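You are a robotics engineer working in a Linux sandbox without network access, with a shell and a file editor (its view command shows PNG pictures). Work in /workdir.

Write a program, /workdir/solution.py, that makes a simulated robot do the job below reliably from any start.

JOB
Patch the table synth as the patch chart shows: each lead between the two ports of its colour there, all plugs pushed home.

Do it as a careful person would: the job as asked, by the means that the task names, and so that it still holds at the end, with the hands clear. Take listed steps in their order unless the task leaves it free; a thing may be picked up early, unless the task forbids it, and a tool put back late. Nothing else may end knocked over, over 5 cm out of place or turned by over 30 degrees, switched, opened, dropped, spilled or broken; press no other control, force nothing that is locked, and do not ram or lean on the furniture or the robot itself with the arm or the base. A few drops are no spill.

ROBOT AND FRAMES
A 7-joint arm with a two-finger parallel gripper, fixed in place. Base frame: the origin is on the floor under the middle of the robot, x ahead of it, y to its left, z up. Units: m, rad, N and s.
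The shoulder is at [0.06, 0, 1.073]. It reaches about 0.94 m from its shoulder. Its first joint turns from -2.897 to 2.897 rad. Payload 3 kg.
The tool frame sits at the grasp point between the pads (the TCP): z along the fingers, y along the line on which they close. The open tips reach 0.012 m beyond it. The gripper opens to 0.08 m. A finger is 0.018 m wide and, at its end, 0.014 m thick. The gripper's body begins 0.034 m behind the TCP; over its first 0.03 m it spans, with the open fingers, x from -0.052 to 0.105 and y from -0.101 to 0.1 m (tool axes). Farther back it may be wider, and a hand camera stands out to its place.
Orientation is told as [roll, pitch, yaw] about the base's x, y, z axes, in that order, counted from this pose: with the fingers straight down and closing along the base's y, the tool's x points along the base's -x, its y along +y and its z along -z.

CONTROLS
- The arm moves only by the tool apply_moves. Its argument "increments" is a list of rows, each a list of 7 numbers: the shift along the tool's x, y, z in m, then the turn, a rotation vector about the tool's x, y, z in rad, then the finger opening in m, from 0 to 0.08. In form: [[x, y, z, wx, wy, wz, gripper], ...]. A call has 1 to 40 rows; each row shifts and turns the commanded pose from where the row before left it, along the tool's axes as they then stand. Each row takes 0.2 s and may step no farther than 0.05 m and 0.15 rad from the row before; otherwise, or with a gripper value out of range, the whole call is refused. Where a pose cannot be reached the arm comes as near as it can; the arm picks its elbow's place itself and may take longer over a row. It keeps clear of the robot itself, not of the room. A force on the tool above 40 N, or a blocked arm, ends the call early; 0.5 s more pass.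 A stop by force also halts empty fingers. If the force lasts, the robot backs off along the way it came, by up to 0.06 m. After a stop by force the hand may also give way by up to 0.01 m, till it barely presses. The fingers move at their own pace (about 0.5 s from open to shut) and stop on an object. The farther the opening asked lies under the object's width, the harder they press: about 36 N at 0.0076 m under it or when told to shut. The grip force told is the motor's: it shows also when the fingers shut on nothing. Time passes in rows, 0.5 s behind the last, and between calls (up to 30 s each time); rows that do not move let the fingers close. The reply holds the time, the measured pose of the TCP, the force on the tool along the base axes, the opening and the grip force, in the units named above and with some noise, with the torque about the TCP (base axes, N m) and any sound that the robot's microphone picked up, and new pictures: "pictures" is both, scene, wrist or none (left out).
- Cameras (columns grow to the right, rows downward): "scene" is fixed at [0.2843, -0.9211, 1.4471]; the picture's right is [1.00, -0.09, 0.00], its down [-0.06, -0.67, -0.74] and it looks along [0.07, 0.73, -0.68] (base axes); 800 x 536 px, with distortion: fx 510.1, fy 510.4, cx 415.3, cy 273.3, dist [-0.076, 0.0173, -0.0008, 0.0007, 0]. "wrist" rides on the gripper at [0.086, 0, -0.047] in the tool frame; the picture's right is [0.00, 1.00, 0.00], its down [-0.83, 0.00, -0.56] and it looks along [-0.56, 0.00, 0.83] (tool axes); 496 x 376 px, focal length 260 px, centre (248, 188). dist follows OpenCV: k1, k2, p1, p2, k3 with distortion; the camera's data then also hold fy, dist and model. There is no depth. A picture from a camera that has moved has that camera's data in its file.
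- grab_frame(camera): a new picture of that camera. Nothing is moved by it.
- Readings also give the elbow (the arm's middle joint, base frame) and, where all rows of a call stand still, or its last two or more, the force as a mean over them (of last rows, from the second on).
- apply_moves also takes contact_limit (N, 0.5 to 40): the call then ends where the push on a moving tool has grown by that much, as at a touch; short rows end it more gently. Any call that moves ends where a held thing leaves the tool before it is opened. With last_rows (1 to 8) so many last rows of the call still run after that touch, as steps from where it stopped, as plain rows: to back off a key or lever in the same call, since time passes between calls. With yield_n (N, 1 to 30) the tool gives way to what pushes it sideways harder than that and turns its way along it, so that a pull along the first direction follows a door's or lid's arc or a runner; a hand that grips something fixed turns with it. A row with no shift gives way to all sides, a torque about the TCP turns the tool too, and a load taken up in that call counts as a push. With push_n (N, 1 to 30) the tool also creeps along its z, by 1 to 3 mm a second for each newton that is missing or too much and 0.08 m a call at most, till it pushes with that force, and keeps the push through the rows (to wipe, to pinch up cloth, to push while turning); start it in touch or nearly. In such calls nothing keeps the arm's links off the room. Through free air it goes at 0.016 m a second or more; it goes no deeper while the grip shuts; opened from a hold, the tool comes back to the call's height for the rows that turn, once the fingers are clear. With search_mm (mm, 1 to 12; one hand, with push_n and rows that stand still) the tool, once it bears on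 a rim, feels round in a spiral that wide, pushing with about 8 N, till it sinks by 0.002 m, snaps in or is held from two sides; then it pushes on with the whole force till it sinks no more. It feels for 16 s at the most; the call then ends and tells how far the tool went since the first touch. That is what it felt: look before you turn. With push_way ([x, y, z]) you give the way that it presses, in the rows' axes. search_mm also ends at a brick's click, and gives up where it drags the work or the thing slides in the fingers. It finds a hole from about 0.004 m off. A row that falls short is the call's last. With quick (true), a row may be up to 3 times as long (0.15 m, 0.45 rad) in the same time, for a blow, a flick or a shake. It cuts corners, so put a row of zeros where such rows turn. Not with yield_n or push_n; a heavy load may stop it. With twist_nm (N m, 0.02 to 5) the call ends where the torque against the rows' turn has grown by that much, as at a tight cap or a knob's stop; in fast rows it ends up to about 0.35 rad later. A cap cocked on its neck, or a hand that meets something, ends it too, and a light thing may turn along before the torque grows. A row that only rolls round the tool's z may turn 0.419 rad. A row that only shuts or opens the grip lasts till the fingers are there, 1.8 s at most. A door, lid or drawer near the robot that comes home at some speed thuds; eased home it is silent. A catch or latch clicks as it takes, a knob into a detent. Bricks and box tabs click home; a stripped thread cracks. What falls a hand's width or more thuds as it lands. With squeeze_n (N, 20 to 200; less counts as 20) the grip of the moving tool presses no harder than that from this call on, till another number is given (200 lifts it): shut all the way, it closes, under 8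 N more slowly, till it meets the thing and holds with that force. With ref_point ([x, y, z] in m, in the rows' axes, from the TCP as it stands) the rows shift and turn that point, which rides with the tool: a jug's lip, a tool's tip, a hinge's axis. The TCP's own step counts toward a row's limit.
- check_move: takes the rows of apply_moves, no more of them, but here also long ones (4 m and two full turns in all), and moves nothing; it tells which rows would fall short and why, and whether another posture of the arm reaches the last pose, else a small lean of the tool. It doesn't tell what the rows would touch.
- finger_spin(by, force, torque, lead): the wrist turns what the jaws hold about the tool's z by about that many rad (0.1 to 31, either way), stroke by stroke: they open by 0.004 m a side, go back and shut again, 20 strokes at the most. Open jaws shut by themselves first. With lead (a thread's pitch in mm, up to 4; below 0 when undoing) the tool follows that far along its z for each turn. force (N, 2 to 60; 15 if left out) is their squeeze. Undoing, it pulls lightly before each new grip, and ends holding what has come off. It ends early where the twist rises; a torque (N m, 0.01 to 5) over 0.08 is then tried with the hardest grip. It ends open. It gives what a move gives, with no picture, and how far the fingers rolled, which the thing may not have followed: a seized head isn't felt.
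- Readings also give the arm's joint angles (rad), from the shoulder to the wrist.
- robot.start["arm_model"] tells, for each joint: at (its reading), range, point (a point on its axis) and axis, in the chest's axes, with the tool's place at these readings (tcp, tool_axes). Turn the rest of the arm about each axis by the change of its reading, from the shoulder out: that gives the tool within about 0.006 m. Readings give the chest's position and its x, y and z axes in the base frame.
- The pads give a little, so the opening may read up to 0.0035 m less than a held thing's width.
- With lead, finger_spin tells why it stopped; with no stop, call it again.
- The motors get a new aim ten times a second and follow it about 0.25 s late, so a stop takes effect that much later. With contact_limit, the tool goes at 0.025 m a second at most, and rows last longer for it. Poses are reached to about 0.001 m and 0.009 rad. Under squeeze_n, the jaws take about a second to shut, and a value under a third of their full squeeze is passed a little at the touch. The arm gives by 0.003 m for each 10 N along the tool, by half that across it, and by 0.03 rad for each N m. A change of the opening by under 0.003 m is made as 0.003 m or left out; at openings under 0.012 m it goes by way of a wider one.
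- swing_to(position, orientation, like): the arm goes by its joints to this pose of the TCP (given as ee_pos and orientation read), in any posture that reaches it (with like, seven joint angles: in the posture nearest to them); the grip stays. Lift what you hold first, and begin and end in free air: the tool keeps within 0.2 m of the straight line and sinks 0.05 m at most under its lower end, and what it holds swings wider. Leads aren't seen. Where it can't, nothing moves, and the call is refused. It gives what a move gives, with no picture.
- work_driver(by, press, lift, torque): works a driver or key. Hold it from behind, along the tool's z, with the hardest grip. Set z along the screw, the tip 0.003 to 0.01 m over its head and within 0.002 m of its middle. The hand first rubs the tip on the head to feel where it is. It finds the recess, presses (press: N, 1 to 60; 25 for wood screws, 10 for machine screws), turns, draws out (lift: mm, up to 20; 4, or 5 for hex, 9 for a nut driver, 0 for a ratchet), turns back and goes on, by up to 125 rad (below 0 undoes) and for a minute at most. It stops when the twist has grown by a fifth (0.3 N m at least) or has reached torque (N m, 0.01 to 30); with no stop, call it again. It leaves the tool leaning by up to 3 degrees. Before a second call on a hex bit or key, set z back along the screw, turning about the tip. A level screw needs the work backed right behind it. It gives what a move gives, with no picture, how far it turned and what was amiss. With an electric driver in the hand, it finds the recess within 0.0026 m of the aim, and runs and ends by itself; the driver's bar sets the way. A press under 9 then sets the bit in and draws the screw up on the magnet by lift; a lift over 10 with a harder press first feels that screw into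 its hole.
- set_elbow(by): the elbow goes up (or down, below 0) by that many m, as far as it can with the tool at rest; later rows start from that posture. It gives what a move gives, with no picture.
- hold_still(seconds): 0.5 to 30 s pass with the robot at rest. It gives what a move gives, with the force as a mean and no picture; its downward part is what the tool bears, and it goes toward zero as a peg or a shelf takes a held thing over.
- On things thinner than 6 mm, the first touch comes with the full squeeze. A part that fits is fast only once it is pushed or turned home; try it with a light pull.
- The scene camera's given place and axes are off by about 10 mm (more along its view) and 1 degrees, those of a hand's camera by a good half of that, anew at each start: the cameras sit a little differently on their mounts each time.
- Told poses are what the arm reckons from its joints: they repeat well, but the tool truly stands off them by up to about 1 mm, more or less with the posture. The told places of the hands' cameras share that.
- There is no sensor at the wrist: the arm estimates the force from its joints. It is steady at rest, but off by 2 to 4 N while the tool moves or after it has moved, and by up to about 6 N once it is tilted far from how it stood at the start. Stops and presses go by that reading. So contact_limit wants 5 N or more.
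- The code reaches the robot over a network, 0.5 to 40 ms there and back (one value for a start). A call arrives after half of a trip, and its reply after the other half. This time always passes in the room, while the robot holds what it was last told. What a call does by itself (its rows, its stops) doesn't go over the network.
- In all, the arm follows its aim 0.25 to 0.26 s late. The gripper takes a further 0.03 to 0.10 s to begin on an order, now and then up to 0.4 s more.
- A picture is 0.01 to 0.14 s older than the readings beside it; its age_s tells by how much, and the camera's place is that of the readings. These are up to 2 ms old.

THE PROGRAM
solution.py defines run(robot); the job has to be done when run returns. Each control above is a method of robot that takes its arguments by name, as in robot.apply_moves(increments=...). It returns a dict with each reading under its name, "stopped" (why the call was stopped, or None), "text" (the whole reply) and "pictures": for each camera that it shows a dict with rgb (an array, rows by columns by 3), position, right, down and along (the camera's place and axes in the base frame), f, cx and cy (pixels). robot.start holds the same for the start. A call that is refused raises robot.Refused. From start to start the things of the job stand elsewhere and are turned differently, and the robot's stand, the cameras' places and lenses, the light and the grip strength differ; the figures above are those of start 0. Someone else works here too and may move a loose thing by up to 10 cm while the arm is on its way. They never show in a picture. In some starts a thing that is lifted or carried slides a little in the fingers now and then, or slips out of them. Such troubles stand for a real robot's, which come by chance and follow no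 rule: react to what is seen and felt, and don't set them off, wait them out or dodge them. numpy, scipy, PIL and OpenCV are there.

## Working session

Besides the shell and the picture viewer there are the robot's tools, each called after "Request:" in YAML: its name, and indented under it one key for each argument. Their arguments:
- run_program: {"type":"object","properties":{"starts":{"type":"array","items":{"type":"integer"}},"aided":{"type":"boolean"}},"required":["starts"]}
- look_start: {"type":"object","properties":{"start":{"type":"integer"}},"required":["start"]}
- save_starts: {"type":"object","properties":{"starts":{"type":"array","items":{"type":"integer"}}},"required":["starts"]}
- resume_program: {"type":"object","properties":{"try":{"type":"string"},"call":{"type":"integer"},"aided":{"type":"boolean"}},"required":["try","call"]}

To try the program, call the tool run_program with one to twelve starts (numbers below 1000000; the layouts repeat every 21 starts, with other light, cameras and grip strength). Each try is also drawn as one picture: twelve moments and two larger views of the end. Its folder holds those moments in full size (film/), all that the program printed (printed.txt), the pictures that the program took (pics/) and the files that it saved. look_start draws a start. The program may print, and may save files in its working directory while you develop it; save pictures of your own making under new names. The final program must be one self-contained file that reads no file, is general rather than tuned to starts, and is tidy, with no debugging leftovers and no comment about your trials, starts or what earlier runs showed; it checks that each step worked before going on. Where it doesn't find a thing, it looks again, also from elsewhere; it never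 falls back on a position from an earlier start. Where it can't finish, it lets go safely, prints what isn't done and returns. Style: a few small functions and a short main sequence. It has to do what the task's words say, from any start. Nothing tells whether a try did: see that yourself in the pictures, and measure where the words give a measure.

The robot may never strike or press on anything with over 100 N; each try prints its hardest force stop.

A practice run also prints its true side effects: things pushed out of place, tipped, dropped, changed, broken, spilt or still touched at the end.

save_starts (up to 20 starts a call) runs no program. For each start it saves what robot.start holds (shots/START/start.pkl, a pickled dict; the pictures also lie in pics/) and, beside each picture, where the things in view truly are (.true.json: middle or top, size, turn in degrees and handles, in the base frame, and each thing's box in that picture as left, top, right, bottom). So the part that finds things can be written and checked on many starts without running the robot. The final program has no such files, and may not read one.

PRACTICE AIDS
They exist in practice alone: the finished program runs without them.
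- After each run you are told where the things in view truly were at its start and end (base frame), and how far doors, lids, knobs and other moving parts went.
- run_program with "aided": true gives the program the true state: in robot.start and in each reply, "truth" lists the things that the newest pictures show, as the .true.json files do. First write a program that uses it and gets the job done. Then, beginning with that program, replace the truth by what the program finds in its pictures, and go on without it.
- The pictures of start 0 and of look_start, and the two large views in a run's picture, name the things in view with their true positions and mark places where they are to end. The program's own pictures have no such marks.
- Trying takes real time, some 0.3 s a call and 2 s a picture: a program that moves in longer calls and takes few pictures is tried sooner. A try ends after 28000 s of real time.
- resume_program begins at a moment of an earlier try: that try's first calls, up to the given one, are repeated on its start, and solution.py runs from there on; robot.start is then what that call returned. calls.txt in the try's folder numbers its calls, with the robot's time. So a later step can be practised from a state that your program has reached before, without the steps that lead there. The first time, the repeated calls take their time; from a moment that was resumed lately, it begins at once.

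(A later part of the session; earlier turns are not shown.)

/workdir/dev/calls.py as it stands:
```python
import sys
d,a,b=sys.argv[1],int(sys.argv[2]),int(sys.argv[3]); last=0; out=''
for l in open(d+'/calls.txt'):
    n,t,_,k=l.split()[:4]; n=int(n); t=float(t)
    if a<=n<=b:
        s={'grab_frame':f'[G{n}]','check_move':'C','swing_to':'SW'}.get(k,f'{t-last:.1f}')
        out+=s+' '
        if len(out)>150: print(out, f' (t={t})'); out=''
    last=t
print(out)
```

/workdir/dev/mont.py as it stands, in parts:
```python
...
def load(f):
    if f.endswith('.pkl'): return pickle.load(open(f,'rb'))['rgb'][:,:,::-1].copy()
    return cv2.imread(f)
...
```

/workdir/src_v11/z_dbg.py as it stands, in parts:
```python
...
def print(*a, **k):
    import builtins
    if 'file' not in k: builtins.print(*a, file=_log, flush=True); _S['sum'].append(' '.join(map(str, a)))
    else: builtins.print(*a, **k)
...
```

```bash
cd /workdir && cat src/e_job* | head -420
```

```text
# ---------------------------------------------------------------- the job

class Job:
    def __init__(self, robot):
        self.arm = Arm(robot)
        self.panel = self.chart = None
        self.face = self.white = None     # the panel's print and the colour of its paper
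        self.patch = {}           # colour: its two ports
        self.seated = {}          # port that holds its plug: whether that snapped home
        self.proud = set()        # ports in which a plug seems to have been left part way
        self.loose = {}           # colour: its loose plugs as last seen
        self.lanes = None         # where on the table plugs lay at first, in the panel's frame
        self.missed = []          # poses in which a grasp failed

    @property
    def table(self):
        return self.panel.origin[2] - SYNTH_HEIGHT

    def hole(self, port):
        return self.panel.out(GRID[PORTS.index(port)] * PORT_PITCH)

    # ---- keeping clear

    def distance(self, points):
        """How far points are from the synth, its knobs, the seated plugs and the chart."""
        boxes = [(self.panel, [-0.07, -END_WALL, -0.1], [0.13, END_WALL, 0]),
                 (self.panel, [0.099, -0.133, 0], [0.123, 0.133, 0.014]),
                 (self.chart, [-0.01, -0.22, -0.15], [0.31, 0.22, 0.004])]
        boxes += [(level(self.hole(port)), [-0.007, -0.007, 0], [0.007, 0.007, 0.047]) for port in self.seated]
        gaps = [np.maximum(low - local, local - high).max(-1)
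                for frame, low, high in boxes for local in [frame.into(points)]]
        return np.min(gaps, 0)

    def clearance(self, pose, opening):
        """The room round the hand; the fingers may come a little closer than its other parts."""
        hand, tips = tool(pose).out(HAND), tool(pose).out(fingers(opening))
        return min(self.distance(hand).min(), hand[:, 2].min() - self.table, self.distance(tips).min() + 0.003)

    def route(self, goal):
        """Poses that lead up, across and down to the goal, as low as is safe."""
        start = self.arm.pose
        count = int(max(length((goal - start)[:2]) / 0.1, abs(goal - start)[5] / 0.6)) + 2
        for height in self.table + np.array([0.21, 0.26, 0.31, 0.37]):
            ends = [raised(pose, max(height - pose[2], 0)) for pose in (start, goal)]
            across = [within_reach(pose) for pose in np.linspace(*ends, count)]
            between = np.linspace(across[:-1], across[1:], 4)[1:-1].reshape(-1, 6)
            if self.chart is None or all(self.clearance(pose, OPEN) > 0.015 for pose in between):
                break
        return across + [goal]

    def travel(self, goal, slack=0.02):
        """Goes to the goal; with a lead in the hand it goes by feel, in case a cord has caught."""
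        pace = dict(step=0.025, contact_limit=12) if self.arm.opening == SHUT else dict(step=0.045)
        if not self.arm.carry(*self.route(goal), **pace):
            raise Trouble("the arm was stopped on its way")
        if not self.arm.arrived(goal, slack):
            raise Trouble("the arm falls short of a pose")

    def come_free(self):
        """Rises out of the cords' reach by feel; a loop caught on a pad is slackened and drawn off sideways."""
        arm = self.arm
        for aside in [(0, 0), (0, 0.12), (0, -0.12), (0.12, 0), (-0.12, 0), (0, 0.15), (0, -0.15)]:
            high = level(np.r_[arm.pose[:2], self.table + 0.3], arm.pose[5]).out([*aside, 0])
            if arm.feel(within_reach(np.r_[high, 0, 0, arm.pose[5]]), 10):
                return
            slack = self.panel.out(np.clip(self.panel.into(arm.pose[:3]), [0, -0.09, 0.13], [0, 0.09, 0.13]))
            arm.feel(np.r_[slack, 0, 0, arm.pose[5]], 14)
        raise Snared

    # ---- looking

    def find_synth(self):
        """Finds the panel, and measures the hand camera's mounting error on its rings."""
        arm = self.arm
        arm.go(within_reach(np.r_[arm.pose[:2], 1.12, 0, 0, arm.pose[5]]))
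        for radius, angle in product((0.47, 0.56, 0.4), np.radians([10, 45, -25, 75, -55])):
            arm.go(looking(heading(angle) * radius + 0.775 * UP, 0.45, angle, 0.5))
            view = arm.look()
            grid = find_port_grid(view, 0.775)
            if grid:
                break
        else:
            raise Trouble("the synth is not in sight")
        slack = np.r_[[0.1] * 4, [0.03] * 3, [0.04] * 3]
        shots = [(view.picture, ring_pixels(view, grid, 0.006))]
        panel, mount = fit_panel(shots, level(grid.origin, grid.yaw), arm.mount, slack)
        for yaw, pitch in ((-1.3, 0.2), (0, 0), (1.4, 0.5)):
            arm.go(looking(panel.origin, 0.24, panel.yaw + yaw, pitch))
            view = View(arm.look().picture, mount)
            shots.append((view.picture, ring_pixels(view, panel, 0.02)))
            panel, mount = fit_panel(shots, panel, mount, slack)
        if min(len(rings) for _, rings in shots) < len(PORTS) / 2:
            raise Trouble("the ports do not show clearly")
        self.panel, arm.mount, self.white = panel, mount, paper_white(view, panel)
        self.face = panel_print(View(shots[2][0], mount), panel)

    def read_chart(self):
        target, yaw = self.panel.out([0.3, 0, 0.09]), self.panel.yaw
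        for distance, aside in ((0.4, 0), (0.34, 0), (0.38, 0.12), (0.38, -0.12), (0.3, 0)):
            self.arm.go(looking(target + self.panel.axes[:, 1] * aside, distance, yaw, -0.1))
            view = self.arm.look()
            fit, chart = find_chart(view, self.panel)
            patch, clearness = read_patch(view, chart)
            if fit > 0.4 and clearness > 0.4 and patch == self.patch:
                self.chart = chart
                return
            if fit > 0.3:
                target, yaw, self.patch = chart.out([CHART_RISE, 0, 0]), chart.yaw, patch
        raise Trouble("the chart cannot be read")

    def check_panel(self, view):
        """Tells whether the panel shows where it should; then updates its place from the free ports' rings."""
        rings = ring_pixels(view, self.panel, 0.005)
        free = [number for number, port in enumerate(PORTS) if port not in self.seated]
        in_view = (abs(view.pixel(self.panel.out(GRID[free] * PORT_PITCH)) - [248, 138]) < [236, 126]).all(1)
        if not rings or len(rings.keys() & free) < in_view.sum() / 2:
            fit, panel = find_print(view, self.panel, self.face)
            if fit < 0.15 or length(panel.origin - self.panel.origin) > 0.005:
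                return False
        slack = np.r_[0.01, 0.01, 0, 0.003, np.zeros(6)]
        self.panel, _ = fit_panel([(view.picture, rings)], self.panel, self.arm.mount, slack)
        return True

    def track_synth(self):
        """Finds the panel anew by its print, in case it has been moved."""
        for distance in (0.36, 0.44):
            view, = self.survey(self.panel.origin, self.panel.yaw, distance, [(0, 0.4)])
            fit, panel = find_print(view, self.panel, self.face)
            if fit > 0.35:
                self.panel = panel
                self.check_panel(view)
                return
        raise Trouble("the synth is not in sight")

    def check_ports(self):
        """Looks which ports are empty, showing their dark hole, and in which a plug stands that was not pushed home."""
        views, empty = self.survey(self.panel.origin, self.panel.yaw, 0.3, ((-0.04, 0.45), (0.04, 0.2))), set()
        for view in views:
            for number, middle in ring_pixels(view, self.panel, 0.003).items():
                _, saturation, brightness = tint(cv2.getRectSubPix(view.rgb, (1, 1), tuple(middle)), self.white)
                if brightness < -1.5 and saturation < 0.45:
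                    empty.add(PORTS[number])
        self.seated = {port: snapped for port, snapped in self.seated.items() if port not in empty}
        self.proud = {port for colour in self.patch for port in self.free_ports(colour)
                      if port not in empty and barrel_shows(self.sights(colour, views), self.hole(port) + 0.033 * UP)}

    def outward(self, side):
        return self.panel.yaw + side * np.pi / 2

    def survey(self, spot, yaw, distance=0.3, stands=((-0.06, 0.55), (0.06, 0.55))):
        """Views of a place on the table, from stands given as a shift sideways and a pitch."""
        self.arm.opening, views = OPEN, []
        for aside, pitch in stands:
            target = np.r_[spot[:2], self.table] + aside * heading(yaw + np.pi / 2)
            pose = looking(target, distance, easy_yaw(yaw, spot), pitch)
            while self.clearance(pose, OPEN) < 0.025:
                pose = within_reach(raised(pose, 0.02))
            self.travel(pose, 0.15)
            views.append(self.arm.look())
        return views

    def sights(self, colour, views):
        return [(view, likeness(view.rgb, self.white, colour)) for view in views]

    def may_lie(self, colour, point):
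        """Whether a loose plug of this lead can be at this point."""
        gaps = {port: length(point - self.hole(port) - 0.017 * UP) for port in self.seated}
        reach = dict.fromkeys(self.patch[colour], CORD_LENGTH + 0.05)
        return (self.distance(point) > 0 and point[2] > self.table - 0.005 and length(point - self.panel.origin) < 0.55
                and all(0.02 < gap < reach.get(port, 1) for port, gap in gaps.items()))

    def loose_plugs(self, colour, views):
        found = [fit for fit in find_plugs(self.sights(colour, views), self.table) if self.may_lie(colour, fit[1][:3])]
        return [(score, plug) for score, plug in found[:len(self.free_ports(colour))] if score > 0.75 * found[0][0]]

    def find_leads(self, colours):
        """Looks at the table on both sides of the synth and notes where these leads' loose plugs lie."""
        found = {colour: [] for colour in colours}
        for side in (1, -1):
            views = self.survey(self.panel.out([0.03, side * 0.26, 0]), self.outward(side), 0.36)
            for colour in colours:
                found[colour] = max(found[colour], self.loose_plugs(colour, views),
                                    key=lambda fits: sum(score - 0.4 for score, _ in fits))
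        self.loose.update({colour: [plug for _, plug in found[colour]] for colour in colours})

    def free_ports(self, colour):
        return [port for port in self.patch[colour] if port not in self.seated]

    # ---- taking hold

    def clutter(self, views):
        """A function that tells how much of the loose leads shows where the fingers would come down."""
        colours = [colour for colour in self.patch if colour != "white" or self.free_ports(colour)]
        shown = [(view, np.max([likeness(view.rgb, self.white, colour) for colour in colours], 0)) for view in views]

        def under(pose, opening):
            across = both(*opening / 2 + np.linspace(0.001, 0.015, 7))
            tips = np.array(list(product(np.linspace(-0.009, 0.009, 7), across, [0.005])))
            return np.min([view.sample(like, tool(pose).out(tips)[None]) for view, like in shown], 0).mean()
        return under

    def best_grasp(self, grasps, views, crowded):
        """The reachable one of (cost, pose, opening, ...) that costs least, counting clutter and lack of room."""
        under, rated = self.clutter(views), []
        for cost, pose, opening, *rest in sorted(grasps, key=lambda grasp: grasp[0]):
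            if len(rated) > 9 and cost > rated[9][0]:
                break
            shifted = [(under(other, opening) + 5 * abs(aside), other) for aside in (0, -0.0025, 0.0025)
                       for other in [pose + np.r_[aside * tool(pose).axes[:, 1], 0, 0, 0]]]
            crowding, pose = min(shifted, key=lambda choice: choice[0])
            room = self.clearance(pose, opening)
            cost += 14 * crowding + ramp(room, 0.014, 0.004)
            cost += sum(2 * ramp(length((pose - other)[:3]), 0.02, 0) for other in self.missed)
            cost += 4 * ramp(abs(pose[5] - easy_yaw(pose[5], pose[:3])), 0.25, 0.65)
            cost += 2 * ramp(abs(stretch(pose) - 0.475), 0.2, 0.245)
            if room > 0.004 and crowding < crowded:
                rated = sorted(rated + [(cost, pose, opening, *rest)], key=lambda grasp: grasp[0])
        for _, pose, *rest in rated[:16]:
            if self.arm.reaches(*self.route(pose)):
                return pose, *rest
        raise Awkward("there is no room for the fingers")

    def locate(self, colour):
        """Looks at the lead's loose plugs, where they were last and else anywhere, till it finds a way to take one."""
        for again in (False, True):
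            if again or not self.loose[colour]:
                self.find_leads([colour])
            for last in self.loose[colour]:
                views = self.survey(last[:3], last[3] + np.pi)
                plugs = [plug for _, plug in self.loose_plugs(colour, views)]
                with suppress(Awkward):
                    return self.best_grasp(plug_grasps(plugs), views, 0.13)
        raise Awkward("no plug lies free")

    def take(self, pose, sink=0.0015, gap=0.001):
        """Lowers the fingers to the pose and on as far as they may sink, and shuts them gently a gap higher."""
        arm = self.arm
        if not arm.arrived(raised(pose, 0.08), 0.04):
            self.travel(within_reach(raised(pose, 0.08)))
        self.missed.append(pose)
        arm.settle(raised(pose, 0.08))
        if arm.feel(raised(pose, 0.008), 8):
            arm.feel(raised(pose, -sink), 7, 0.001)
        if arm.pose[2] - pose[2] > 0.005:
            raise Awkward("something lies in the fingers' way")
        arm.lift_off(gap)
        arm.grip(SHUT, squeeze_n=20)

    def pick(self, colour):
        """Looks closely at a plug and takes it by its barrel; gives how it lies in the tool frame."""
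        arm = self.arm
        pose, _, aimed, _ = self.locate(colour)
        arm.opening = 0.05
        self.travel(within_reach(raised(pose, 0.13) + np.r_[tool(pose).axes[:2, 1] * 0.05, 0, 0, 0, 0]))
        views = [arm.look()]
        arm.go(within_reach(raised(pose, 0.08)))
        views.append(arm.look())
        near = [plug for _, plug in self.loose_plugs(colour, views) if length(plug[:2] - aimed[:2]) < 0.02]
        if not near:
            raise Trouble("a plug is no longer where it was")
        pose, arm.opening, _, held = self.best_grasp(plug_grasps(near), views, 0.087)
        self.take(pose)
        if arm.reading["gripper_width"] > PLUG_GRIP[1]:
            arm.grip(EASED)
            raise Awkward("a cord lies against a plug")
        arm.rise(0.04, step=0.01)
        if not arm.holds_plug():
            raise Trouble("the fingers missed a plug")
        self.missed.pop()
        return held

    # ---- turning it upright

    def arc(self, x, side, point, way):
        """Poses that swing the hand over the pin's tip while that rests on an end wall, at this x of the panel."""
        inward, facing = -side * self.panel.axes[:, 1], np.sign(way[0])
        dip = np.arctan2(way[2], abs(way[0]))
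        first, spot = np.clip(0.4, dip, dip + 0.25), self.panel.out([x, side * END_WALL, -0.012])
        poses = []
        for done in np.linspace(0, 1, 9):
            angle = first + (np.pi / 2 - first) * done
            place = spot - inward * (PIN_RADIUS * np.sin(angle) + TO_TIP * np.cos(angle)) + UP * TO_TIP * np.sin(angle)
            held = point * [1 - done, 0, 1] - [CREEP * facing * done, 0, 0]
            poses.append(placing(held, place, bearing(-facing * inward), facing * (dip - first) * (1 - done)))
        return [poses[0] - np.r_[0.007 * inward, 0, 0, 0]] + poses

    def meet_wall(self, side, point, way):
        """Lowers the held plug in front of a free stretch of an end wall; gives the arc that turns it there."""
        here, rated = self.panel.into(self.arm.pose[:3]), []
        for x in np.arange(-0.055, 0.12, 0.007):
            poses = self.arc(x, side, point, way)
            room = min(self.distance(tool(pose).out(HAND)).min() for pose in poses[:6:2])
            if room > 0.004:
                cost = abs(x - here[0]) + 0.3 * ramp(room, 0.022, 0.004) + 0.2 * ramp(stretch(poses[-1]), 0.28, 0.21)
                rated.append((cost, x, poses))
        while rated and self.arm.holds_plug():
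            _, x, poses = min(rated)
            self.travel(raised(poses[0], 0.07))
            if self.arm.feel(poses[0], 8):
                return poses
            rated = [rating for rating in rated if abs(rating[1] - x) > 0.03]
        raise Trouble("there is no room to turn a plug")

    def stand_up(self, point, way):
        """Turns the held plug in the fingers till it points along them; gives where its tip should then be."""
        arm, side = self.arm, self.side_of(self.arm.pose)
        poses = self.meet_wall(side, point, way)
        arm.settle(poses[0])
        arm.go(*poses[1:], step=0.004)
        if not arm.arrived(poses[-1], 0.006):
            raise Trouble("a plug was not turned upright")
        arm.go(arm.pose + np.r_[side * 0.003 * self.panel.axes[:, 1], 0, 0, 0], raised(arm.pose, 0.03), step=0.01)
        arm.grip(SHUT, squeeze_n=200)
        if not arm.holds_plug():
            raise Trouble("a plug slipped out")
        return np.array([-CREEP * np.sign(way[0]), 0, point[2] + TO_TIP])

    # ---- plugging it in

    def measure_tip(self, port, tip, yaw):
        """Finds the pin's tip in the tool frame: its z by a touch beside the port, its line of sight in pictures."""
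        arm, shots = self.arm, []
        toward_robot = np.copysign(0.012, np.sin(yaw - bearing(self.hole(port) - SHOULDER)))

        def beside(height):
            return placing(tip + [0, toward_robot, 0], self.hole(port) + height * UP, yaw)

        def look():
            shots.append((arm.look(), tool(arm.pose)))
            return self.check_panel(shots[-1][0])

        self.travel(beside(0.1))
        if not look():
            raise Trouble("the ports are not where they were")
        arm.go(beside(0.016), step=0.012)
        if arm.feel(beside(-0.018), step=0.004) or self.depth(tip) > 0.011:
            raise Trouble("a plug does not stand in the fingers")
        tip = np.array([tip[0], 0, arm.pose[2] - self.panel.origin[2]])
        for height in (0.045, 0.016):
            arm.go(beside(height), step=0.012)
            look()
        clearness, y, end = find_pin(shots, tip[0], tip[2] + 0.0016)
        eye = shots[-1][1].into(shots[-1][0].camera.origin)
        ray = np.array([tip[0], y, end - 0.0016]) - eye
        found = eye + ray * (tip[2] - eye[2]) / ray[2]
        if not arm.holds_plug() or abs(found[0] - tip[0]) > 0.0135 and clearness > 0.3:
            raise Trouble("a plug does not stand in the fingers")
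        return found if clearness > 0.3 else tip

    def sweep(self, port, tip, yaw, radius):
        """Leads the pin round the port just over the panel, so that no cord stays under the plug's shoulder."""
        offsets = [*(radius * heading(np.linspace(0.5, 2.5, 9) * np.pi)), np.zeros(3)]
        self.arm.go(*(placing(tip + offset, self.hole(port) + 0.0025 * UP, yaw) for offset in offsets), step=0.01)

    def depth(self, tip):
        return self.panel.origin[2] - tool(self.arm.pose).out(tip)[2]

    def let_go(self):
        self.arm.grip(EASED)
        self.arm.rise(0.06)
        self.come_free()

    def check_hold(self):
        if not self.arm.holds_plug() and not self.arm.snapped:
            self.let_go()
            raise Trouble("a plug slipped out at its port")

    def enter(self, port, tip, yaw, pitch):
        """Sets the pin into the port, feeling round it where the first try meets the panel; tells whether it is in."""
        arm = self.arm
        for aside in [(0, 0), (0.0025, 0), (-0.0025, 0), (0, 0.002), (0, -0.002)]:
            arm.settle(placing(tip + [*aside, 0], self.hole(port) + 0.006 * UP, yaw, pitch))
            arm.rise(-0.024, step=0.004, contact_limit=6)
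            self.check_hold()
            if self.depth(tip) < 0.004:
                arm.press(10)
            if self.depth(tip) > 0.004:
                return True
            arm.rise(0.01)

    def work_in(self, port, tip):
        """Works the pin half way down its port, rocking it where it wedges."""
        arm, hole = self.arm, self.hole(port)
        roll, pitch, yaw = arm.pose[3:]
        leans = [(0.08, 0), (-0.08, 0), (0.17, 0), (-0.17, 0), (0, 0.05), (0, -0.05), (0, 0)]
        while arm.holds_plug() and leans and self.depth(tip) < 0.015:
            if not arm.press(14) and arm.holds_plug():
                arm.press(14, placing(tool(arm.pose).into(hole), hole, yaw, *np.add((pitch, roll), leans.pop(0))))

    def twist(self, port, force):
        """Turns the plug to and fro in its port under a push (or pull), which then meets less friction."""
        hole, (roll, pitch, yaw) = self.hole(port), self.arm.pose[3:]
        held = tool(self.arm.pose).into(hole)
        self.arm.press(force, *(placing(held, hole, yaw + by, pitch, roll) for by in (0.26, -0.26, 0.26, -0.26, 0)))

    def may_push(self, tip):
        """Whether the plug is part way in and resists as it should there; one that heels over in the fingers won't."""
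        deepest = 0.035 if self.arm.reading["force"][2] > 7 else 0.029
        return self.arm.holds_plug() and 0.012 < self.depth(tip) < min(deepest, tip[2] - 0.022)

    def push_home(self, port, tip):
        """Pushes the plug down, only a little harder than it resists, till it snaps in; twists it where it sticks."""
        arm, twists = self.arm, 0
        self.work_in(port, tip)
        while not arm.snapped and twists < 3 and self.may_push(tip):
            before = self.depth(tip)
            arm.press(np.clip(arm.reading["force"][2] + 19, 19, 29))
            if not arm.snapped and self.depth(tip) - before < 0.0025:
                self.twist(port, 28)
                twists += 1
        if arm.snapped and arm.reading["force"][2] < 18 and self.may_push(tip):
            arm.press(np.clip(arm.reading["force"][2] + 12, 12, 24))
        arm.ease()
        self.check_hold()

    def pull_out(self, port, tip):
        """Twists a plug out, too gently to lift the synth; tells whether it came, and else pushes it back."""
        for _ in range(10):
            self.twist(port, -9)
            self.check_hold()
```

```bash
cd /workdir && sed -n 420,700p src/e_job*; cat src/z_dbg*; cat build.sh
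```

```text
            self.check_hold()
            if self.depth(tip) < 0.003:
                return True
        self.push_home(port, tip)

    def seat(self, port, tip):
        """Pushes an entered plug home and lets go; tells whether it stays, as it is drawn out if it does not snap."""
        self.push_home(port, tip)
        if self.arm.snapped or not self.pull_out(port, tip):
            self.seated[port] = self.arm.snapped
            self.let_go()
        return port in self.seated

    def plug_in(self, port, expected):
        """Brings the upright plug to its port and plugs it in, in a few tries if need be."""
        self.arm.snapped, yaw = False, easy_yaw(self.arm.pose[5], self.hole(port))
        for radius in (0.011, 0.02, 0.026, 0.026):
            tip = self.measure_tip(port, expected, yaw)
            self.sweep(port, tip, yaw, radius)
            pitch = np.clip((expected[0] - tip[0]) / tip[2], -0.15, 0.15)
            if self.enter(port, tip, yaw, pitch) and self.seat(port, tip):
                return
        raise Trouble("a plug does not go home")

    def retake(self, port):
        """Feels for a plug that stands part way in its port and finishes it; tells whether there was one."""
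        arm, hole, tip = self.arm, self.hole(port), np.array([0, 0, 0.056])
        pose = placing(tip, hole - 0.012 * UP, bearing(hole - SHOULDER) + RANDOM.uniform(-1.5, 1.5))
        self.proud.remove(port)
        arm.snapped, arm.opening = False, 0.03
        self.travel(raised(pose, 0.05))
        arm.feel(pose, 8)
        arm.grip(SHUT, squeeze_n=200)
        if arm.reading["gripper_width"] < 0.005:
            self.let_go()
            return False
        if not self.seat(port, tip):
            self.plug_in(port, tip)
        return True

    # ---- laying leads on the table

    def side_of(self, point):
        return np.sign(self.panel.into(point[:3])[1])

    def landing(self, ports, side, skip=None):
        """A rating, a port and the freest place within a cord's reach of it to lay a plug that comes from this side."""
        others = np.array([plug[:3] - heading(plug[3]) * back for colour, plugs in self.loose.items() if colour != skip
                           for plug in plugs for back in np.arange(-0.05, 0.2, 0.01)] + [np.zeros(3)])
        rated = []
        for port, to, aside in product(ports, (1, -1), np.linspace(-0.6, 0.6, 19)):
            way, lanes = heading(self.outward(to) + aside), np.r_[self.lanes[self.lanes[:, 1] * to > 0, 0], -0.02, 0.08]
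            spot = np.r_[self.hole(port)[:2], self.table] + LAID_OUT * way
            (x, y, _), radius = self.panel.into(spot), length((spot - SHOULDER)[:2])
            room = length(others[:, None] - spot - np.linspace(-0.03, 0.09, 7)[:, None] * way).min()
            faults = [0.1 * abs(x - lanes.mean()), 2 * max(lanes.min() + 0.08 - x, x - lanes.max(), 0),
                      0.5 * max(to * y - END_WALL - 0.16, 0),                               # off the known table top
                      0.3 * max(radius - 0.66, 0.38 - radius, 0), max(radius - 0.71, 0),    # hard to reach
                      max(0.11 - self.distance(spot + 0.03 * UP), 0),                       # no room for the hand
                      0.015 * (to != side)]                                                 # across the synth
            rated.append((min(room, 0.08) - sum(faults), port, spot))
        return max(rated, key=lambda rating: rating[0])

    def laying(self, port, spot, hang, yaw, pitch=0.0):
        """Poses that lift a plug whose tip hangs so far under the fingers and lay it on the spot, tail to the port."""
        start, way = self.arm.pose, heading(bearing(spot - self.hole(port)))
        foot, side = spot + 0.065 * way, self.side_of(start)
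        beside = side == self.side_of(spot) and abs(self.panel.into(start[:3])[1]) > END_WALL
        top = np.r_[start[:2], self.table + hang + (0.06 if beside else 0.19)]
        top += heading(self.outward(side)) * 0.1 * (hang == CORD_LENGTH)
        points = [*np.linspace(top, np.r_[foot[:2], top[2]], 4), foot + (hang + 0.03) * UP]
        points += [foot + 0.96 * hang * (UP * np.cos(angle) - way * np.sin(angle)) for angle in np.linspace(0.1, 1, 6)]
        shares = ramp(np.arange(len(points)), 0, 3)
        yaws = start[5] + shares * (hanging(foot, yaw)[5] - start[5])
        return [pose for pose in map(hanging, points, yaws, shares * pitch) if self.clearance(pose, EASED) > 0.005]

    def lay_out(self, colour):
        """Lets the held lead's other plug down on a free place; gives the port for the held one."""
        arm = self.arm
        _, port, spot = self.landing(self.patch[colour], self.side_of(arm.pose), colour)
        yaw = bearing(spot - self.hole(port))
        poses = self.laying(port, spot, CORD_LENGTH, yaw)
        self.loose[colour] = [np.r_[spot, yaw, 0]]
        if not (arm.carry(*poses[:1], step=0.03, contact_limit=12) and arm.carry(*poses[1:5], step=0.03)
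                and arm.go(*poses[5:6], step=0.006) and arm.go(*poses[6:], step=0.02)):
            raise Trouble("a lead caught or slipped out")
        return port

    def put_down(self, colour, hang=0.065):
        """Lays the plug that is in or under the fingers on a free place, never pulling its cord taut, and lets go."""
        arm, side, tugs = self.arm, self.side_of(self.arm.pose), 0
        if arm.opening == SHUT and arm.reading["gripper_width"] > 0.001:
            ports = [port for port in self.patch[colour] if port in self.seated] or [(1, 1) if side > 0 else (4, 1)]
            _, port, spot = self.landing(ports, side)
            outward = bearing(spot - self.hole(port))
            self.loose[colour] = [np.r_[spot, outward, 0]]
            anchor = self.hole(port) + 0.06 * UP
            slack = min(TETHER, CORD_LENGTH + 0.04 - hang) if port in self.seated else 1
            yaw, pitch = (outward + np.pi, 0.5) if arm.holds_plug() else (arm.pose[5], 0)
            for pose in self.laying(port, spot, hang, yaw, pitch):
                pose[:3] = anchor + (pose[:3] - anchor) * min(1, slack / length(pose[:3] - anchor))
                back = arm.pose - pose
                safe = tugs < 3 and self.clearance(pose, EASED) > 0.005
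                if safe and not arm.carry(pose, step=0.005, contact_limit=10, squeeze_n=20):
                    arm.go(arm.pose + back * 0.012 / max(length(back[:3]), 0.04), step=0.01)
                    slack, tugs = length(arm.pose[:3] - anchor), tugs + 1
        arm.grip(0.04)
        self.come_free()

    def tow(self, colour):
        """Takes a lead by its cord, near a plug that cannot be grasped where it lies, and lays that plug elsewhere."""
        ends = [plug[:3] for plug in self.loose[colour]]
        holes = [self.hole(port) for port in self.patch[colour] if port in self.seated]
        middle = [*ends, *holes, self.panel.origin][0]
        views = self.survey(middle, self.outward(self.side_of(middle)), 0.33, ((-0.07, 0.6), (0.07, 0.6), (0, 0.15)))
        parts = [plug[:3] + heading(*plug[3:]) * ahead
                 for plugs in self.loose.values() for plug in plugs for ahead in (-0.01, 0.01, 0.03)]
        sights = self.sights(colour, views)
        pieces = [piece for piece in find_cord(sights, middle, self.table)
                  if self.distance(piece[:3]) > 0 and all(length(piece[:3] - part) > 0.022 for part in parts)]
        ends = ends or sorted((piece[:3] for piece in pieces), key=lambda point: length(point - middle))[-1:]
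        floors = [self.table + SYNTH_HEIGHT * (self.distance(np.r_[piece[:2], self.table]) < 0.015) for piece in pieces]
        pose, self.arm.opening, hang = self.best_grasp(cord_grasps(pieces, floors, ends, sights), views, 1)
        self.take(pose, 0.005, 0.0005)
        if self.arm.reading["gripper_width"] < 0.001:
            raise Trouble("the fingers missed a cord")
        self.put_down(colour, hang)

    # ---- one plug after the other

    def readiness(self, colour):
        """Rates a lead that is under way highest, and the others by the room that their second plug would find."""
        if self.proud & set(self.patch[colour]):
            return 2
        if len(self.free_ports(colour)) == 1:
            return 1
        if not self.loose[colour]:
            return -1
        return self.landing(self.patch[colour], self.side_of(self.loose[colour][0]), colour)[0]

    def patch_plug(self, colour):
        self.arm.unwind()
        ports = self.free_ports(colour)
        if not any(self.retake(port) for port in ports if port in self.proud):
            tip = self.stand_up(*self.pick(colour))
            self.plug_in(self.lay_out(colour) if len(ports) == 2 else ports[0], tip)
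        if len(ports) == 1:
            self.loose[colour] = []

    def recover(self, colour):
        """Frees the hand, and makes sure of where the synth and the plugs are."""
        self.put_down(colour)
        self.track_synth()
        self.check_ports()
        self.find_leads(list(filter(self.free_ports, self.patch)))

    def attempt(self, step, *colour):
        """Runs a step; gives its trouble, if there was any."""
        try:
            step(*colour)
        except (Trouble, self.arm.robot.Refused) as trouble:
            print(*colour, trouble, sep=": ")
            return trouble

    def look_round(self):
        self.find_synth()
        self.read_chart()
        self.find_leads(self.patch)
        self.lanes = self.panel.into(np.reshape([plug[:3] for plugs in self.loose.values() for plug in plugs], (-1, 3)))

    def next_lead(self, failures):
        waiting = [colour for colour in self.patch if self.free_ports(colour) and failures[colour] < 6]
        return max(waiting, key=lambda colour: self.readiness(colour) - 0.1 * failures[colour], default=None)

    def patch_leads(self):
        """Goes through the leads; an awkward one waits till the others have made room, and is then towed free."""
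        failures = dict.fromkeys(self.patch, 0)
        while colour := self.next_lead(failures):
            trouble = self.attempt(self.patch_plug, colour)
            if trouble:
                failures[colour] += 1
                self.attempt(self.recover, colour)
            if isinstance(trouble, Awkward) and (failures[colour] > 1 or self.next_lead(failures) == colour):
                self.attempt(self.tow, colour)
                self.attempt(self.recover, colour)

    def missing(self):
        if self.chart is None:
            return ["every lead"]
        return [f"{colour} at column {port[0] + 1}, row {port[1] + 1}"
                for colour, ports in self.patch.items() for port in ports if not self.seated.get(port)]

    def withdraw(self):
        self.arm.grip(OPEN)
        self.arm.go(within_reach(np.r_[self.arm.pose[:2], 1.1, 0, 0, self.arm.pose[5]]))


def run(robot):
    job = Job(robot)
    with suppress(Snared):
        lost = job.attempt(job.look_round) and job.attempt(job.look_round)
        for _ in range(2):
            if job.missing() and not lost:
                job.patch_leads()
                job.attempt(job.check_ports)
        job.attempt(job.withdraw)
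    print("Not done: " + "; ".join(job.missing()) if job.missing() else "All plugs are home.")


# ======== practice logging
import pickle as _pk, time as _tm, io as _io, contextlib as _cl
np.set_printoptions(precision=4, suppress=True, linewidth=200)
_log = open('log.txt', 'w'); _S = {'n': 0, 'job': None, 'tag': '', 'calls': 0, 'sum': []}
def L(*a): print(*a, file=_log, flush=True)
def _fmt(v):
    if isinstance(v, View): return 'V'
    if isinstance(v, Frame): return f'F({v.origin},{v.yaw:.4f})'
    if isinstance(v, (list, tuple)): return '[' + ', '.join(_fmt(x) for x in v) + ']'
    if isinstance(v, np.ndarray): return str(v) if v.size < 12 else 'arr'
    if isinstance(v, float): return f'{v:.4f}'
    return str(v)
def _wrap(owner, name, res=True):
    f = getattr(owner, name) if owner else globals()[name]
    def g(*a, **k):
        old = _S['tag']; _S['tag'] = name; t = _tm.process_time(); args = _fmt(a[1:] if owner else a)
        if owner: L(f'> {name} {args} call {_S["calls"]} t {_S["job"].arm.reading["clock"]} q {_S["job"].arm.reading["joint angles"]}')
        try: r = f(*a, **k)
        except Trouble as e: L(f'! {name}: {e}'); raise
        finally: _S['tag'] = old
        if res and r is not None: L(f'< {name} {_fmt(r)} cpu {_tm.process_time() - t:.1f}')
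        return r
    setattr(owner, name, g) if owner else globals().__setitem__(name, g)
for _n in _WRAP_JOB if '_WRAP_JOB' in globals() else 'patch_plug loose_plugs best_grasp pick stand_up measure_tip enter push_home put_down find_leads read_chart lay_out tow take locate pull_out twist retake recover check_ports find_synth track_synth come_free'.split():
    if hasattr(Job, _n): _wrap(Job, _n)
for _n in ('find_pin', 'find_chart', 'read_patch'):
    if _n in globals(): _wrap(None, _n)
class _Robot:
    def __init__(s, r): s.r = r; s.start = r.start; s.Refused = r.Refused
    def __getattr__(s, n):
        f = getattr(s.r, n)
        def g(**k):
            o = f(**k); _S['calls'] += 1; job = _S['job']
            if n == 'grab_frame':
                _S['n'] += 1; d = dict(o['pictures'][k['camera']]); a = job.arm
                d.update(pose=a.pose, mount=a.mount, truth=o.get('truth'), white=job.white, seated=list(job.seated),
                         panel=job.panel and (job.panel.origin, job.panel.yaw), chart=job.chart and (job.chart.origin, job.chart.axes), colour=_S.get('colour'))
                nm = f'{_S["n"]:03d}_{_S["tag"]}'; _pk.dump(d, open(nm + '.pkl', 'wb')); L('  pic', nm)
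                for t in o.get('truth') or []:
                    if 'plug' in t['name'] and length(np.array(t['centre']) - a.pose[:3]) < 0.03: L('   truth in hand', t['name'], tool(a.pose).into(t['centre']), t.get('tilt'))
            elif n == 'check_move':
                if 'would fall short' in o: L('  short', str(o['would fall short'])[:150])
            elif 'out of reach' in o['text'] or n == 'swing_to':
                L('  reach', _S['calls'], n, o['joint angles'], o['text'][o['text'].find('out of reach'):][:150].split('\n')[0])
            elif o['stopped'] or o.get('heard') or 'push_n' in k or max(map(abs, o['force'])) > 5:
                L('  ', _S['calls'], {a: b for a, b in k.items() if a not in ('increments', 'push_way')}, o['ee_pos'], o['orientation'], 'F', o['force'], o['gripper_width'], o.get('heard', ''), str(o['stopped'])[:75])
            return o
        return g
_init = Job.__init__
def _init2(s, r): _S['job'] = s; _init(s, r)
Job.__init__ = _init2
_pp = Job.patch_plug
def _pp2(s, colour, *a): _S['colour'] = colour; return _pp(s, colour, *a)
Job.patch_plug = _pp2
_ly = Job.laying
def _ly2(s, port, spot, *a): L('  landing', port, spot); return _ly(s, port, spot, *a)
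Job.laying = _ly2
def dbg_look(job):
    job.arm.look()
def print(*a, **k):
    import builtins
    if 'file' not in k: builtins.print(*a, file=_log, flush=True); _S['sum'].append(' '.join(map(str, a)))
    else: builtins.print(*a, **k)
_run = run
def run(robot):
    _run(_Robot(robot)); _S['tag'] = 'end'; _S['job'].arm.look(); open('summary.txt', 'w').write('\n'.join(_S['sum']) + '\n')
#!/bin/bash
# build.sh [clean|extra files]
cd /workdir
cat src/a_geo.py src/b_see.py src/c_plug.py src/d_arm.py src/e_job.py > sol.py
if [ "$1" = clean ]; then cp sol.py solution.py; else cat sol.py "$@" src/z_dbg.py > solution.py; fi
python3 -c "import ast;ast.parse(open('solution.py').read())"
```

```bash
cd /workdir && cat src/a_geo*; ls runs/045_start860 runs/046_start855; cat dev/mkres2.py
```

```text
"""Patches the table synth as its chart shows.

Each plug is picked off the table, turned upright in the fingers against the synth's end wall and pushed
into its port till it snaps. A pose is [x, y, z, roll, pitch, yaw]; the panel's x points away from the
robot, its y to the left.
"""
from contextlib import suppress
from itertools import product

import cv2
import numpy as np
from scipy.optimize import least_squares, linear_sum_assignment
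from scipy.spatial.transform import Rotation

UP = np.array([0.0, 0.0, 1.0])
RANDOM = np.random.default_rng(0)

PORTS = list(product(range(6), range(3)))                     # column from the left, row from the back
GRID = np.array([[1 - row, 2.5 - column, 0] for column, row in PORTS])
PORT_PITCH, SYNTH_HEIGHT, END_WALL = 0.048, 0.045, 0.160
CHART_PITCH, CHART_RISE, CHART_LEAN = 0.045, 0.1545, np.radians(60)
CORD_LENGTH, BARREL_RADIUS, PIN_RADIUS = 0.36, 0.007, 0.00315
HUES = {"red": (-3, 22), "orange": (-54, 16), "yellow": (-86, 13),
        "green": (-140, 32), "blue": (127, 28), "purple": (60, 28)}      # middle and half width, degrees
BACK, TO_TIP = 0.004, 0.051                                   # from the grasp to the barrel's middle and the pin's tip
CREEP = 0.0059                                                # how far a plug creeps in the fingers as it is turned
LAID_OUT, TETHER = 0.245, 0.265                               # from a lead's port to its loose plug: laid, at most
SHOULDER, WRIST_MIDDLE = np.array([0.06, 0, 1.073]), 0.78     # the wrist turns 2.86 rad either way from its middle
OPEN, EASED, SHUT = 0.08, 0.023, 0.0                          # finger openings
PLUG_GRIP = 0.0108, 0.0152                                    # what the opening reads on a barrel: least, most


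class Trouble(Exception):
    """A step did not work out."""


class Awkward(Trouble):
    """A plug cannot be taken where it lies."""


class Snared(Exception):
    """A cord holds the hand, so that any further move would drag the synth."""


# ---------------------------------------------------------------- geometry

class Frame:
    def __init__(self, origin, axes):
        self.origin, self.axes = np.asarray(origin, float), axes
        self.yaw = np.arctan2(axes[1, 0], axes[0, 0])

    def out(self, local):
        return self.origin + np.asarray(local) @ self.axes.T

    def into(self, world):
        return (np.asarray(world) - self.origin) @ self.axes


def turn(vector):
    return Rotation.from_rotvec(vector).as_matrix()


def level(origin, yaw=0.0):
    return Frame(origin, turn(yaw * UP))


def tool(pose):
    return Frame(pose[:3], Rotation.from_euler("xyz", pose[3:]).as_matrix() * [-1, 1, -1])


def placing(local, point, yaw, pitch=0.0, roll=0.0):
    """The pose that brings a point of the tool frame to a point of the room, in the wrist's range of yaw."""
    middle = bearing(point - SHOULDER) + WRIST_MIDDLE
    angles = [roll, pitch, middle + wrap(yaw - middle)]
    return np.r_[point - tool(np.r_[0, 0, 0, angles]).out(local), angles]


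def looking(point, distance, yaw, pitch):
    """The pose from which the hand camera shows a point clear of the fingers."""
    seen = np.array([0.086, 0, -0.047]) + distance * np.array([-0.5, 0, 0.866])
    return within_reach(placing(seen, point, easy_yaw(yaw, point), pitch))


def easy_yaw(yaw, point):
    """The nearest yaw that keeps the wrist well off its stops at this point."""
    middle = bearing(point - SHOULDER) + WRIST_MIDDLE
    return middle + np.clip(wrap(yaw - middle), -2.2, 2.2)


def stretch(pose):
    """How far the wrist is from the shoulder; the arm manages 0.21 to 0.72 m."""
    x, y, z = tool(pose).into(SHOULDER)
    return np.hypot(np.hypot(x, y) - 0.088, z + 0.207)


def within_reach(pose):
    """The pose, shifted toward or away from the robot till it is easy to reach."""
    away = np.r_[heading(bearing(pose[:3] - SHOULDER)), 0, 0, 0]
    shifted = (pose + shift * away for shift in sorted(np.arange(-20, 13) * 0.01, key=abs))
    return next((pose for pose in shifted if 0.245 < stretch(pose) < 0.69), pose)


def hanging(point, yaw, pitch=0.0):
    """A pose that dangles a lead from a point; the fingers lean outward where that is far."""
    lean = 0.6 * ramp(stretch(np.r_[point, 0, 0, yaw]), 0.62, 0.76)
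    aside = bearing(point - SHOULDER) - yaw
    pitch = min(pitch - lean * np.cos(aside), 0.7)
    return within_reach(placing(np.zeros(3), point, easy_yaw(yaw, point), pitch, lean * np.sin(aside)))


def raised(pose, by):
    return pose + np.r_[by * UP, 0, 0, 0]


def heading(azimuth, rise=0.0):
    return np.stack([np.cos(azimuth) * np.cos(rise), np.sin(azimuth) * np.cos(rise), np.sin(rise) + 0 * azimuth], -1)


def bearing(vector):
    return np.arctan2(vector[1], vector[0])


def wrap(angle):
    return (angle + np.pi) % (2 * np.pi) - np.pi


def length(vectors):
    return np.linalg.norm(vectors, axis=-1)


def ramp(x, low, high):
    return np.clip((x - low) / (high - low), 0, 1)


def both(*values):
    return np.r_[values, -np.array(values)]


def lattice(frame, half, step):
    u, v = (np.arange(-round(h / step), round(h / step) + 1) * step for h in half)
    return frame.out(np.stack([*np.meshgrid(u, v, indexing="ij"), np.zeros((len(u), len(v)))], -1))


def climb(score, start, spread, rounds=12, tries=60):
    """Maximises score, which rates many rows of parameters at once, by shrinking random steps."""
    best = np.array(start, float)
    for k in range(rounds):
        near = best + RANDOM.normal(size=(tries, len(best))) * spread * 0.8 ** k * (np.arange(tries) > 0)[:, None]
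        best = near[np.argsort(-score(near))[:5]].mean(0)
    return float(score(best[None])[0]), best


runs/045_start860:
001_.pkl
002_.pkl
003_.pkl
004_.pkl
005_end.pkl
calls.txt
film
film.png
log.txt
pics
printed.txt
solution.py
summary.txt

runs/046_start855:
001_measure_tip.pkl
002_measure_tip.pkl
003_measure_tip.pkl
004_end.pkl
calls.txt
film
film.png
log.txt
pics
printed.txt
solution.py
summary.txt
# mkres2.py BODYFILE RUN:CALL ... -> dev/xr.py ; runs body_<start>(job)
import sys; sys.path.insert(0,'dev')
from t50 import *
T=lambda a: 'np.array(%r)'%np.asarray(a).tolist()
s='\n\ndef run(robot):\n    job = Job(robot)\n'
s+=f"    job.patch = {PATCH!r}\n    job.loose = {{c: [] for c in job.patch}}; job.lanes = np.array([[-0.08, 0.25, 0], [0.17, 0.25, 0], [-0.08, -0.25, 0], [0.17, -0.25, 0]])\n"
for a in sys.argv[2:]:
    r,call=a.split(':'); d='runs/'+r; ns,panel,mount,white=setup(d)
    fit,chart=max((find_chart(View(pic(d,n),mount),panel) for n in ns[5:8]),key=lambda f:f[0])
    t=[float(l.split()[1]) for l in open(d+'/calls.txt') if l.split()[0]==call][0]; print(r,fit,t)
    s+=f'''    if abs(robot.start['clock'] - {t}) < 3:
        job.panel = level({T(panel.origin)}, {float(panel.yaw)!r}); job.chart = Frame({T(chart.origin)}, {T(chart.axes)})
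        job.white = {T(white)}; job.arm.mount = {T(mount)}
        return body_{r.split('start')[1]}(job)
'''
open('dev/xr.py','w').write(s+'\n'+open(sys.argv[1]).read())
```

```bash
cd /workdir && python3 - <<'E'
import pickle,glob
for f in sorted(glob.glob('runs/045_start860/*.pkl')):
    d=pickle.load(open(f,'rb'))
    print(f,d['pose'])
    for t in d['truth'] or []:
        if 'blue' in t['name']: print('   ',t)
E
cat runs/045_start860/calls.txt | tail -20; cat runs/045_start860/printed.txt; python3 dev/calls.py runs/044_start860 225 300
```

```text
runs/045_start860/001_.pkl [ 0.4019  0.2576  0.802   0.005  -0.089   1.255 ]
    {'name': 'blue lead', 'centre': [0.498, 0.248, 0.764], 'corners': [[0.567, 0.135, 0.737], [0.509, 0.307, 0.753], [0.403, 0.262, 0.821], [0.567, 0.135, 0.737]], 'top_z': 0.835}
    {'name': 'blue plug', 'centre': [0.404, 0.261, 0.781], 'size': [0.014, 0.014, 0.074], 'yaw': 133.0, 'tilt': 1, 'foot_top_z': [0.744, 0.818]}
    {'name': 'blue plug', 'centre': [0.582, 0.104, 0.737], 'size': [0.014, 0.014, 0.074], 'yaw': 27.0, 'tilt': 90, 'foot_top_z': [0.727, 0.747]}
runs/045_start860/002_.pkl [ 0.4017  0.2575  0.8021  0.007  -0.089   1.255 ]
    {'name': 'blue lead', 'centre': [0.499, 0.248, 0.764], 'corners': [[0.566, 0.135, 0.737], [0.51, 0.307, 0.753], [0.404, 0.261, 0.821], [0.566, 0.135, 0.737]], 'top_z': 0.835}
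    {'name': 'blue plug', 'centre': [0.404, 0.261, 0.781], 'size': [0.014, 0.014, 0.074], 'yaw': 134.0, 'tilt': 0, 'foot_top_z': [0.744, 0.818]}
    {'name': 'blue plug', 'centre': [0.582, 0.104, 0.737], 'size': [0.014, 0.014, 0.074], 'yaw': 27.0, 'tilt': 90, 'foot_top_z': [0.727, 0.747]}
runs/045_start860/003_.pkl [ 0.4     0.2569  0.8557  0.009  -0.08    1.255 ]
    {'name': 'blue lead', 'centre': [0.499, 0.24, 0.813], 'corners': [[0.568, 0.135, 0.743], [0.513, 0.287, 0.831], [0.404, 0.261, 0.843], [0.568, 0.135, 0.743]], 'top_z': 0.875}
    {'name': 'blue plug', 'centre': [0.405, 0.261, 0.789], 'size': [0.014, 0.014, 0.074], 'yaw': 144.0, 'tilt': 1, 'foot_top_z': [0.752, 0.826]}
    {'name': 'blue plug', 'centre': [0.583, 0.103, 0.738], 'size': [0.014, 0.014, 0.074], 'yaw': 16.0, 'tilt': 82, 'foot_top_z': [0.723, 0.753]}
runs/045_start860/004_.pkl [0.4015 0.2563 1.0306 0.002  0.004  1.255 ]
    {'name': 'blue lead', 'centre': [0.489, 0.247, 0.78], 'corners': [[0.539, 0.132, 0.737], [0.498, 0.302, 0.77], [0.405, 0.261, 0.824], [0.539, 0.132, 0.737]], 'top_z': 0.853}
    {'name': 'blue plug', 'centre': [0.405, 0.261, 0.789], 'size': [0.014, 0.014, 0.074], 'yaw': 144.0, 'tilt': 0, 'foot_top_z': [0.752, 0.826]}
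    {'name': 'blue plug', 'centre': [0.544, 0.098, 0.737], 'size': [0.014, 0.014, 0.074], 'yaw': 9.0, 'tilt': 90, 'foot_top_z': [0.728, 0.746]}
runs/045_start860/005_end.pkl [0.4015 0.2563 1.0306 0.002  0.004  1.255 ]
    {'name': 'blue lead', 'centre': [0.489, 0.247, 0.78], 'corners': [[0.539, 0.132, 0.737], [0.498, 0.302, 0.77], [0.405, 0.261, 0.824], [0.539, 0.132, 0.737]], 'top_z': 0.853}
    {'name': 'blue plug', 'centre': [0.405, 0.261, 0.789], 'size': [0.014, 0.014, 0.074], 'yaw': 144.0, 'tilt': 0, 'foot_top_z': [0.752, 0.826]}
    {'name': 'blue plug', 'centre': [0.544, 0.098, 0.737], 'size': [0.014, 0.014, 0.074], 'yaw': 9.0, 'tilt': 90, 'foot_top_z': [0.728, 0.746]}
267 654.9 s grab_frame
268 664.1 s apply_moves
269 666.3 s swing_to
270 669.8 s apply_moves
271 672.5 s apply_moves
272 674.6 s apply_moves
273 676.2 s apply_moves
274 677.5 s apply_moves
275 679.0 s apply_moves
276 680.9 s apply_moves
277 682.4 s apply_moves
278 683.3 s apply_moves
279 683.3 s grab_frame
280 685.5 s apply_moves
281 685.5 s grab_frame
282 687.0 s apply_moves
283 687.0 s grab_frame
284 694.8 s apply_moves
285 694.8 s grab_frame
286 694.8 s grab_frame
1.7 1.5 18.3 6.9 2.9 4.7 3.0 [G232] 2.2 1.6 1.5 [G236] 1.4 [G238] 3.4 0.9 0.9 1.0 1.8 1.5 1.5 1.5 1.6 0.9 2.6 1.3 6.5 1.7 0.9 4.3 [G255] 2.8 [G257] 1.7   (t=633.7)
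[G259] 4.4 [G261] 1.9 [G263] 12.8 [G265] 2.0 [G267] 9.2 SW 3.5 2.7 2.1 1.5 1.4 1.5 1.9 1.5 0.9 2.1 1.6 7.7 3.9 [G283] 2.0 [G285] C 2.3 [G288] 1.1 [G290]   (t=705.6)
C 0.9 3.8 2.9 0.9 0.9 0.9 1.9 1.7 15.2 
```

```bash
cd /workdir && python3 - <<'E'
import pickle,glob,cv2,numpy as np
ims=[pickle.load(open(f,'rb'))['rgb'] for f in sorted(glob.glob('runs/045_start860/*.pkl'))[:4]]
ims=[cv2.resize(i,None,fx=1.5,fy=1.5) for i in ims]
cv2.imwrite('v/a.png',np.vstack([np.hstack(ims[:2]),np.hstack(ims[2:])])[:,:,::-1])
E
ls runs/045_start860/film
```

```text
00_0s.png
01_26s.png
02_64s.png
03_95s.png
04_138s.png
05_179s.png
06_227s.png
07_288s.png
08_389s.png
09_498s.png
10_582s.png
11_695s.png
```

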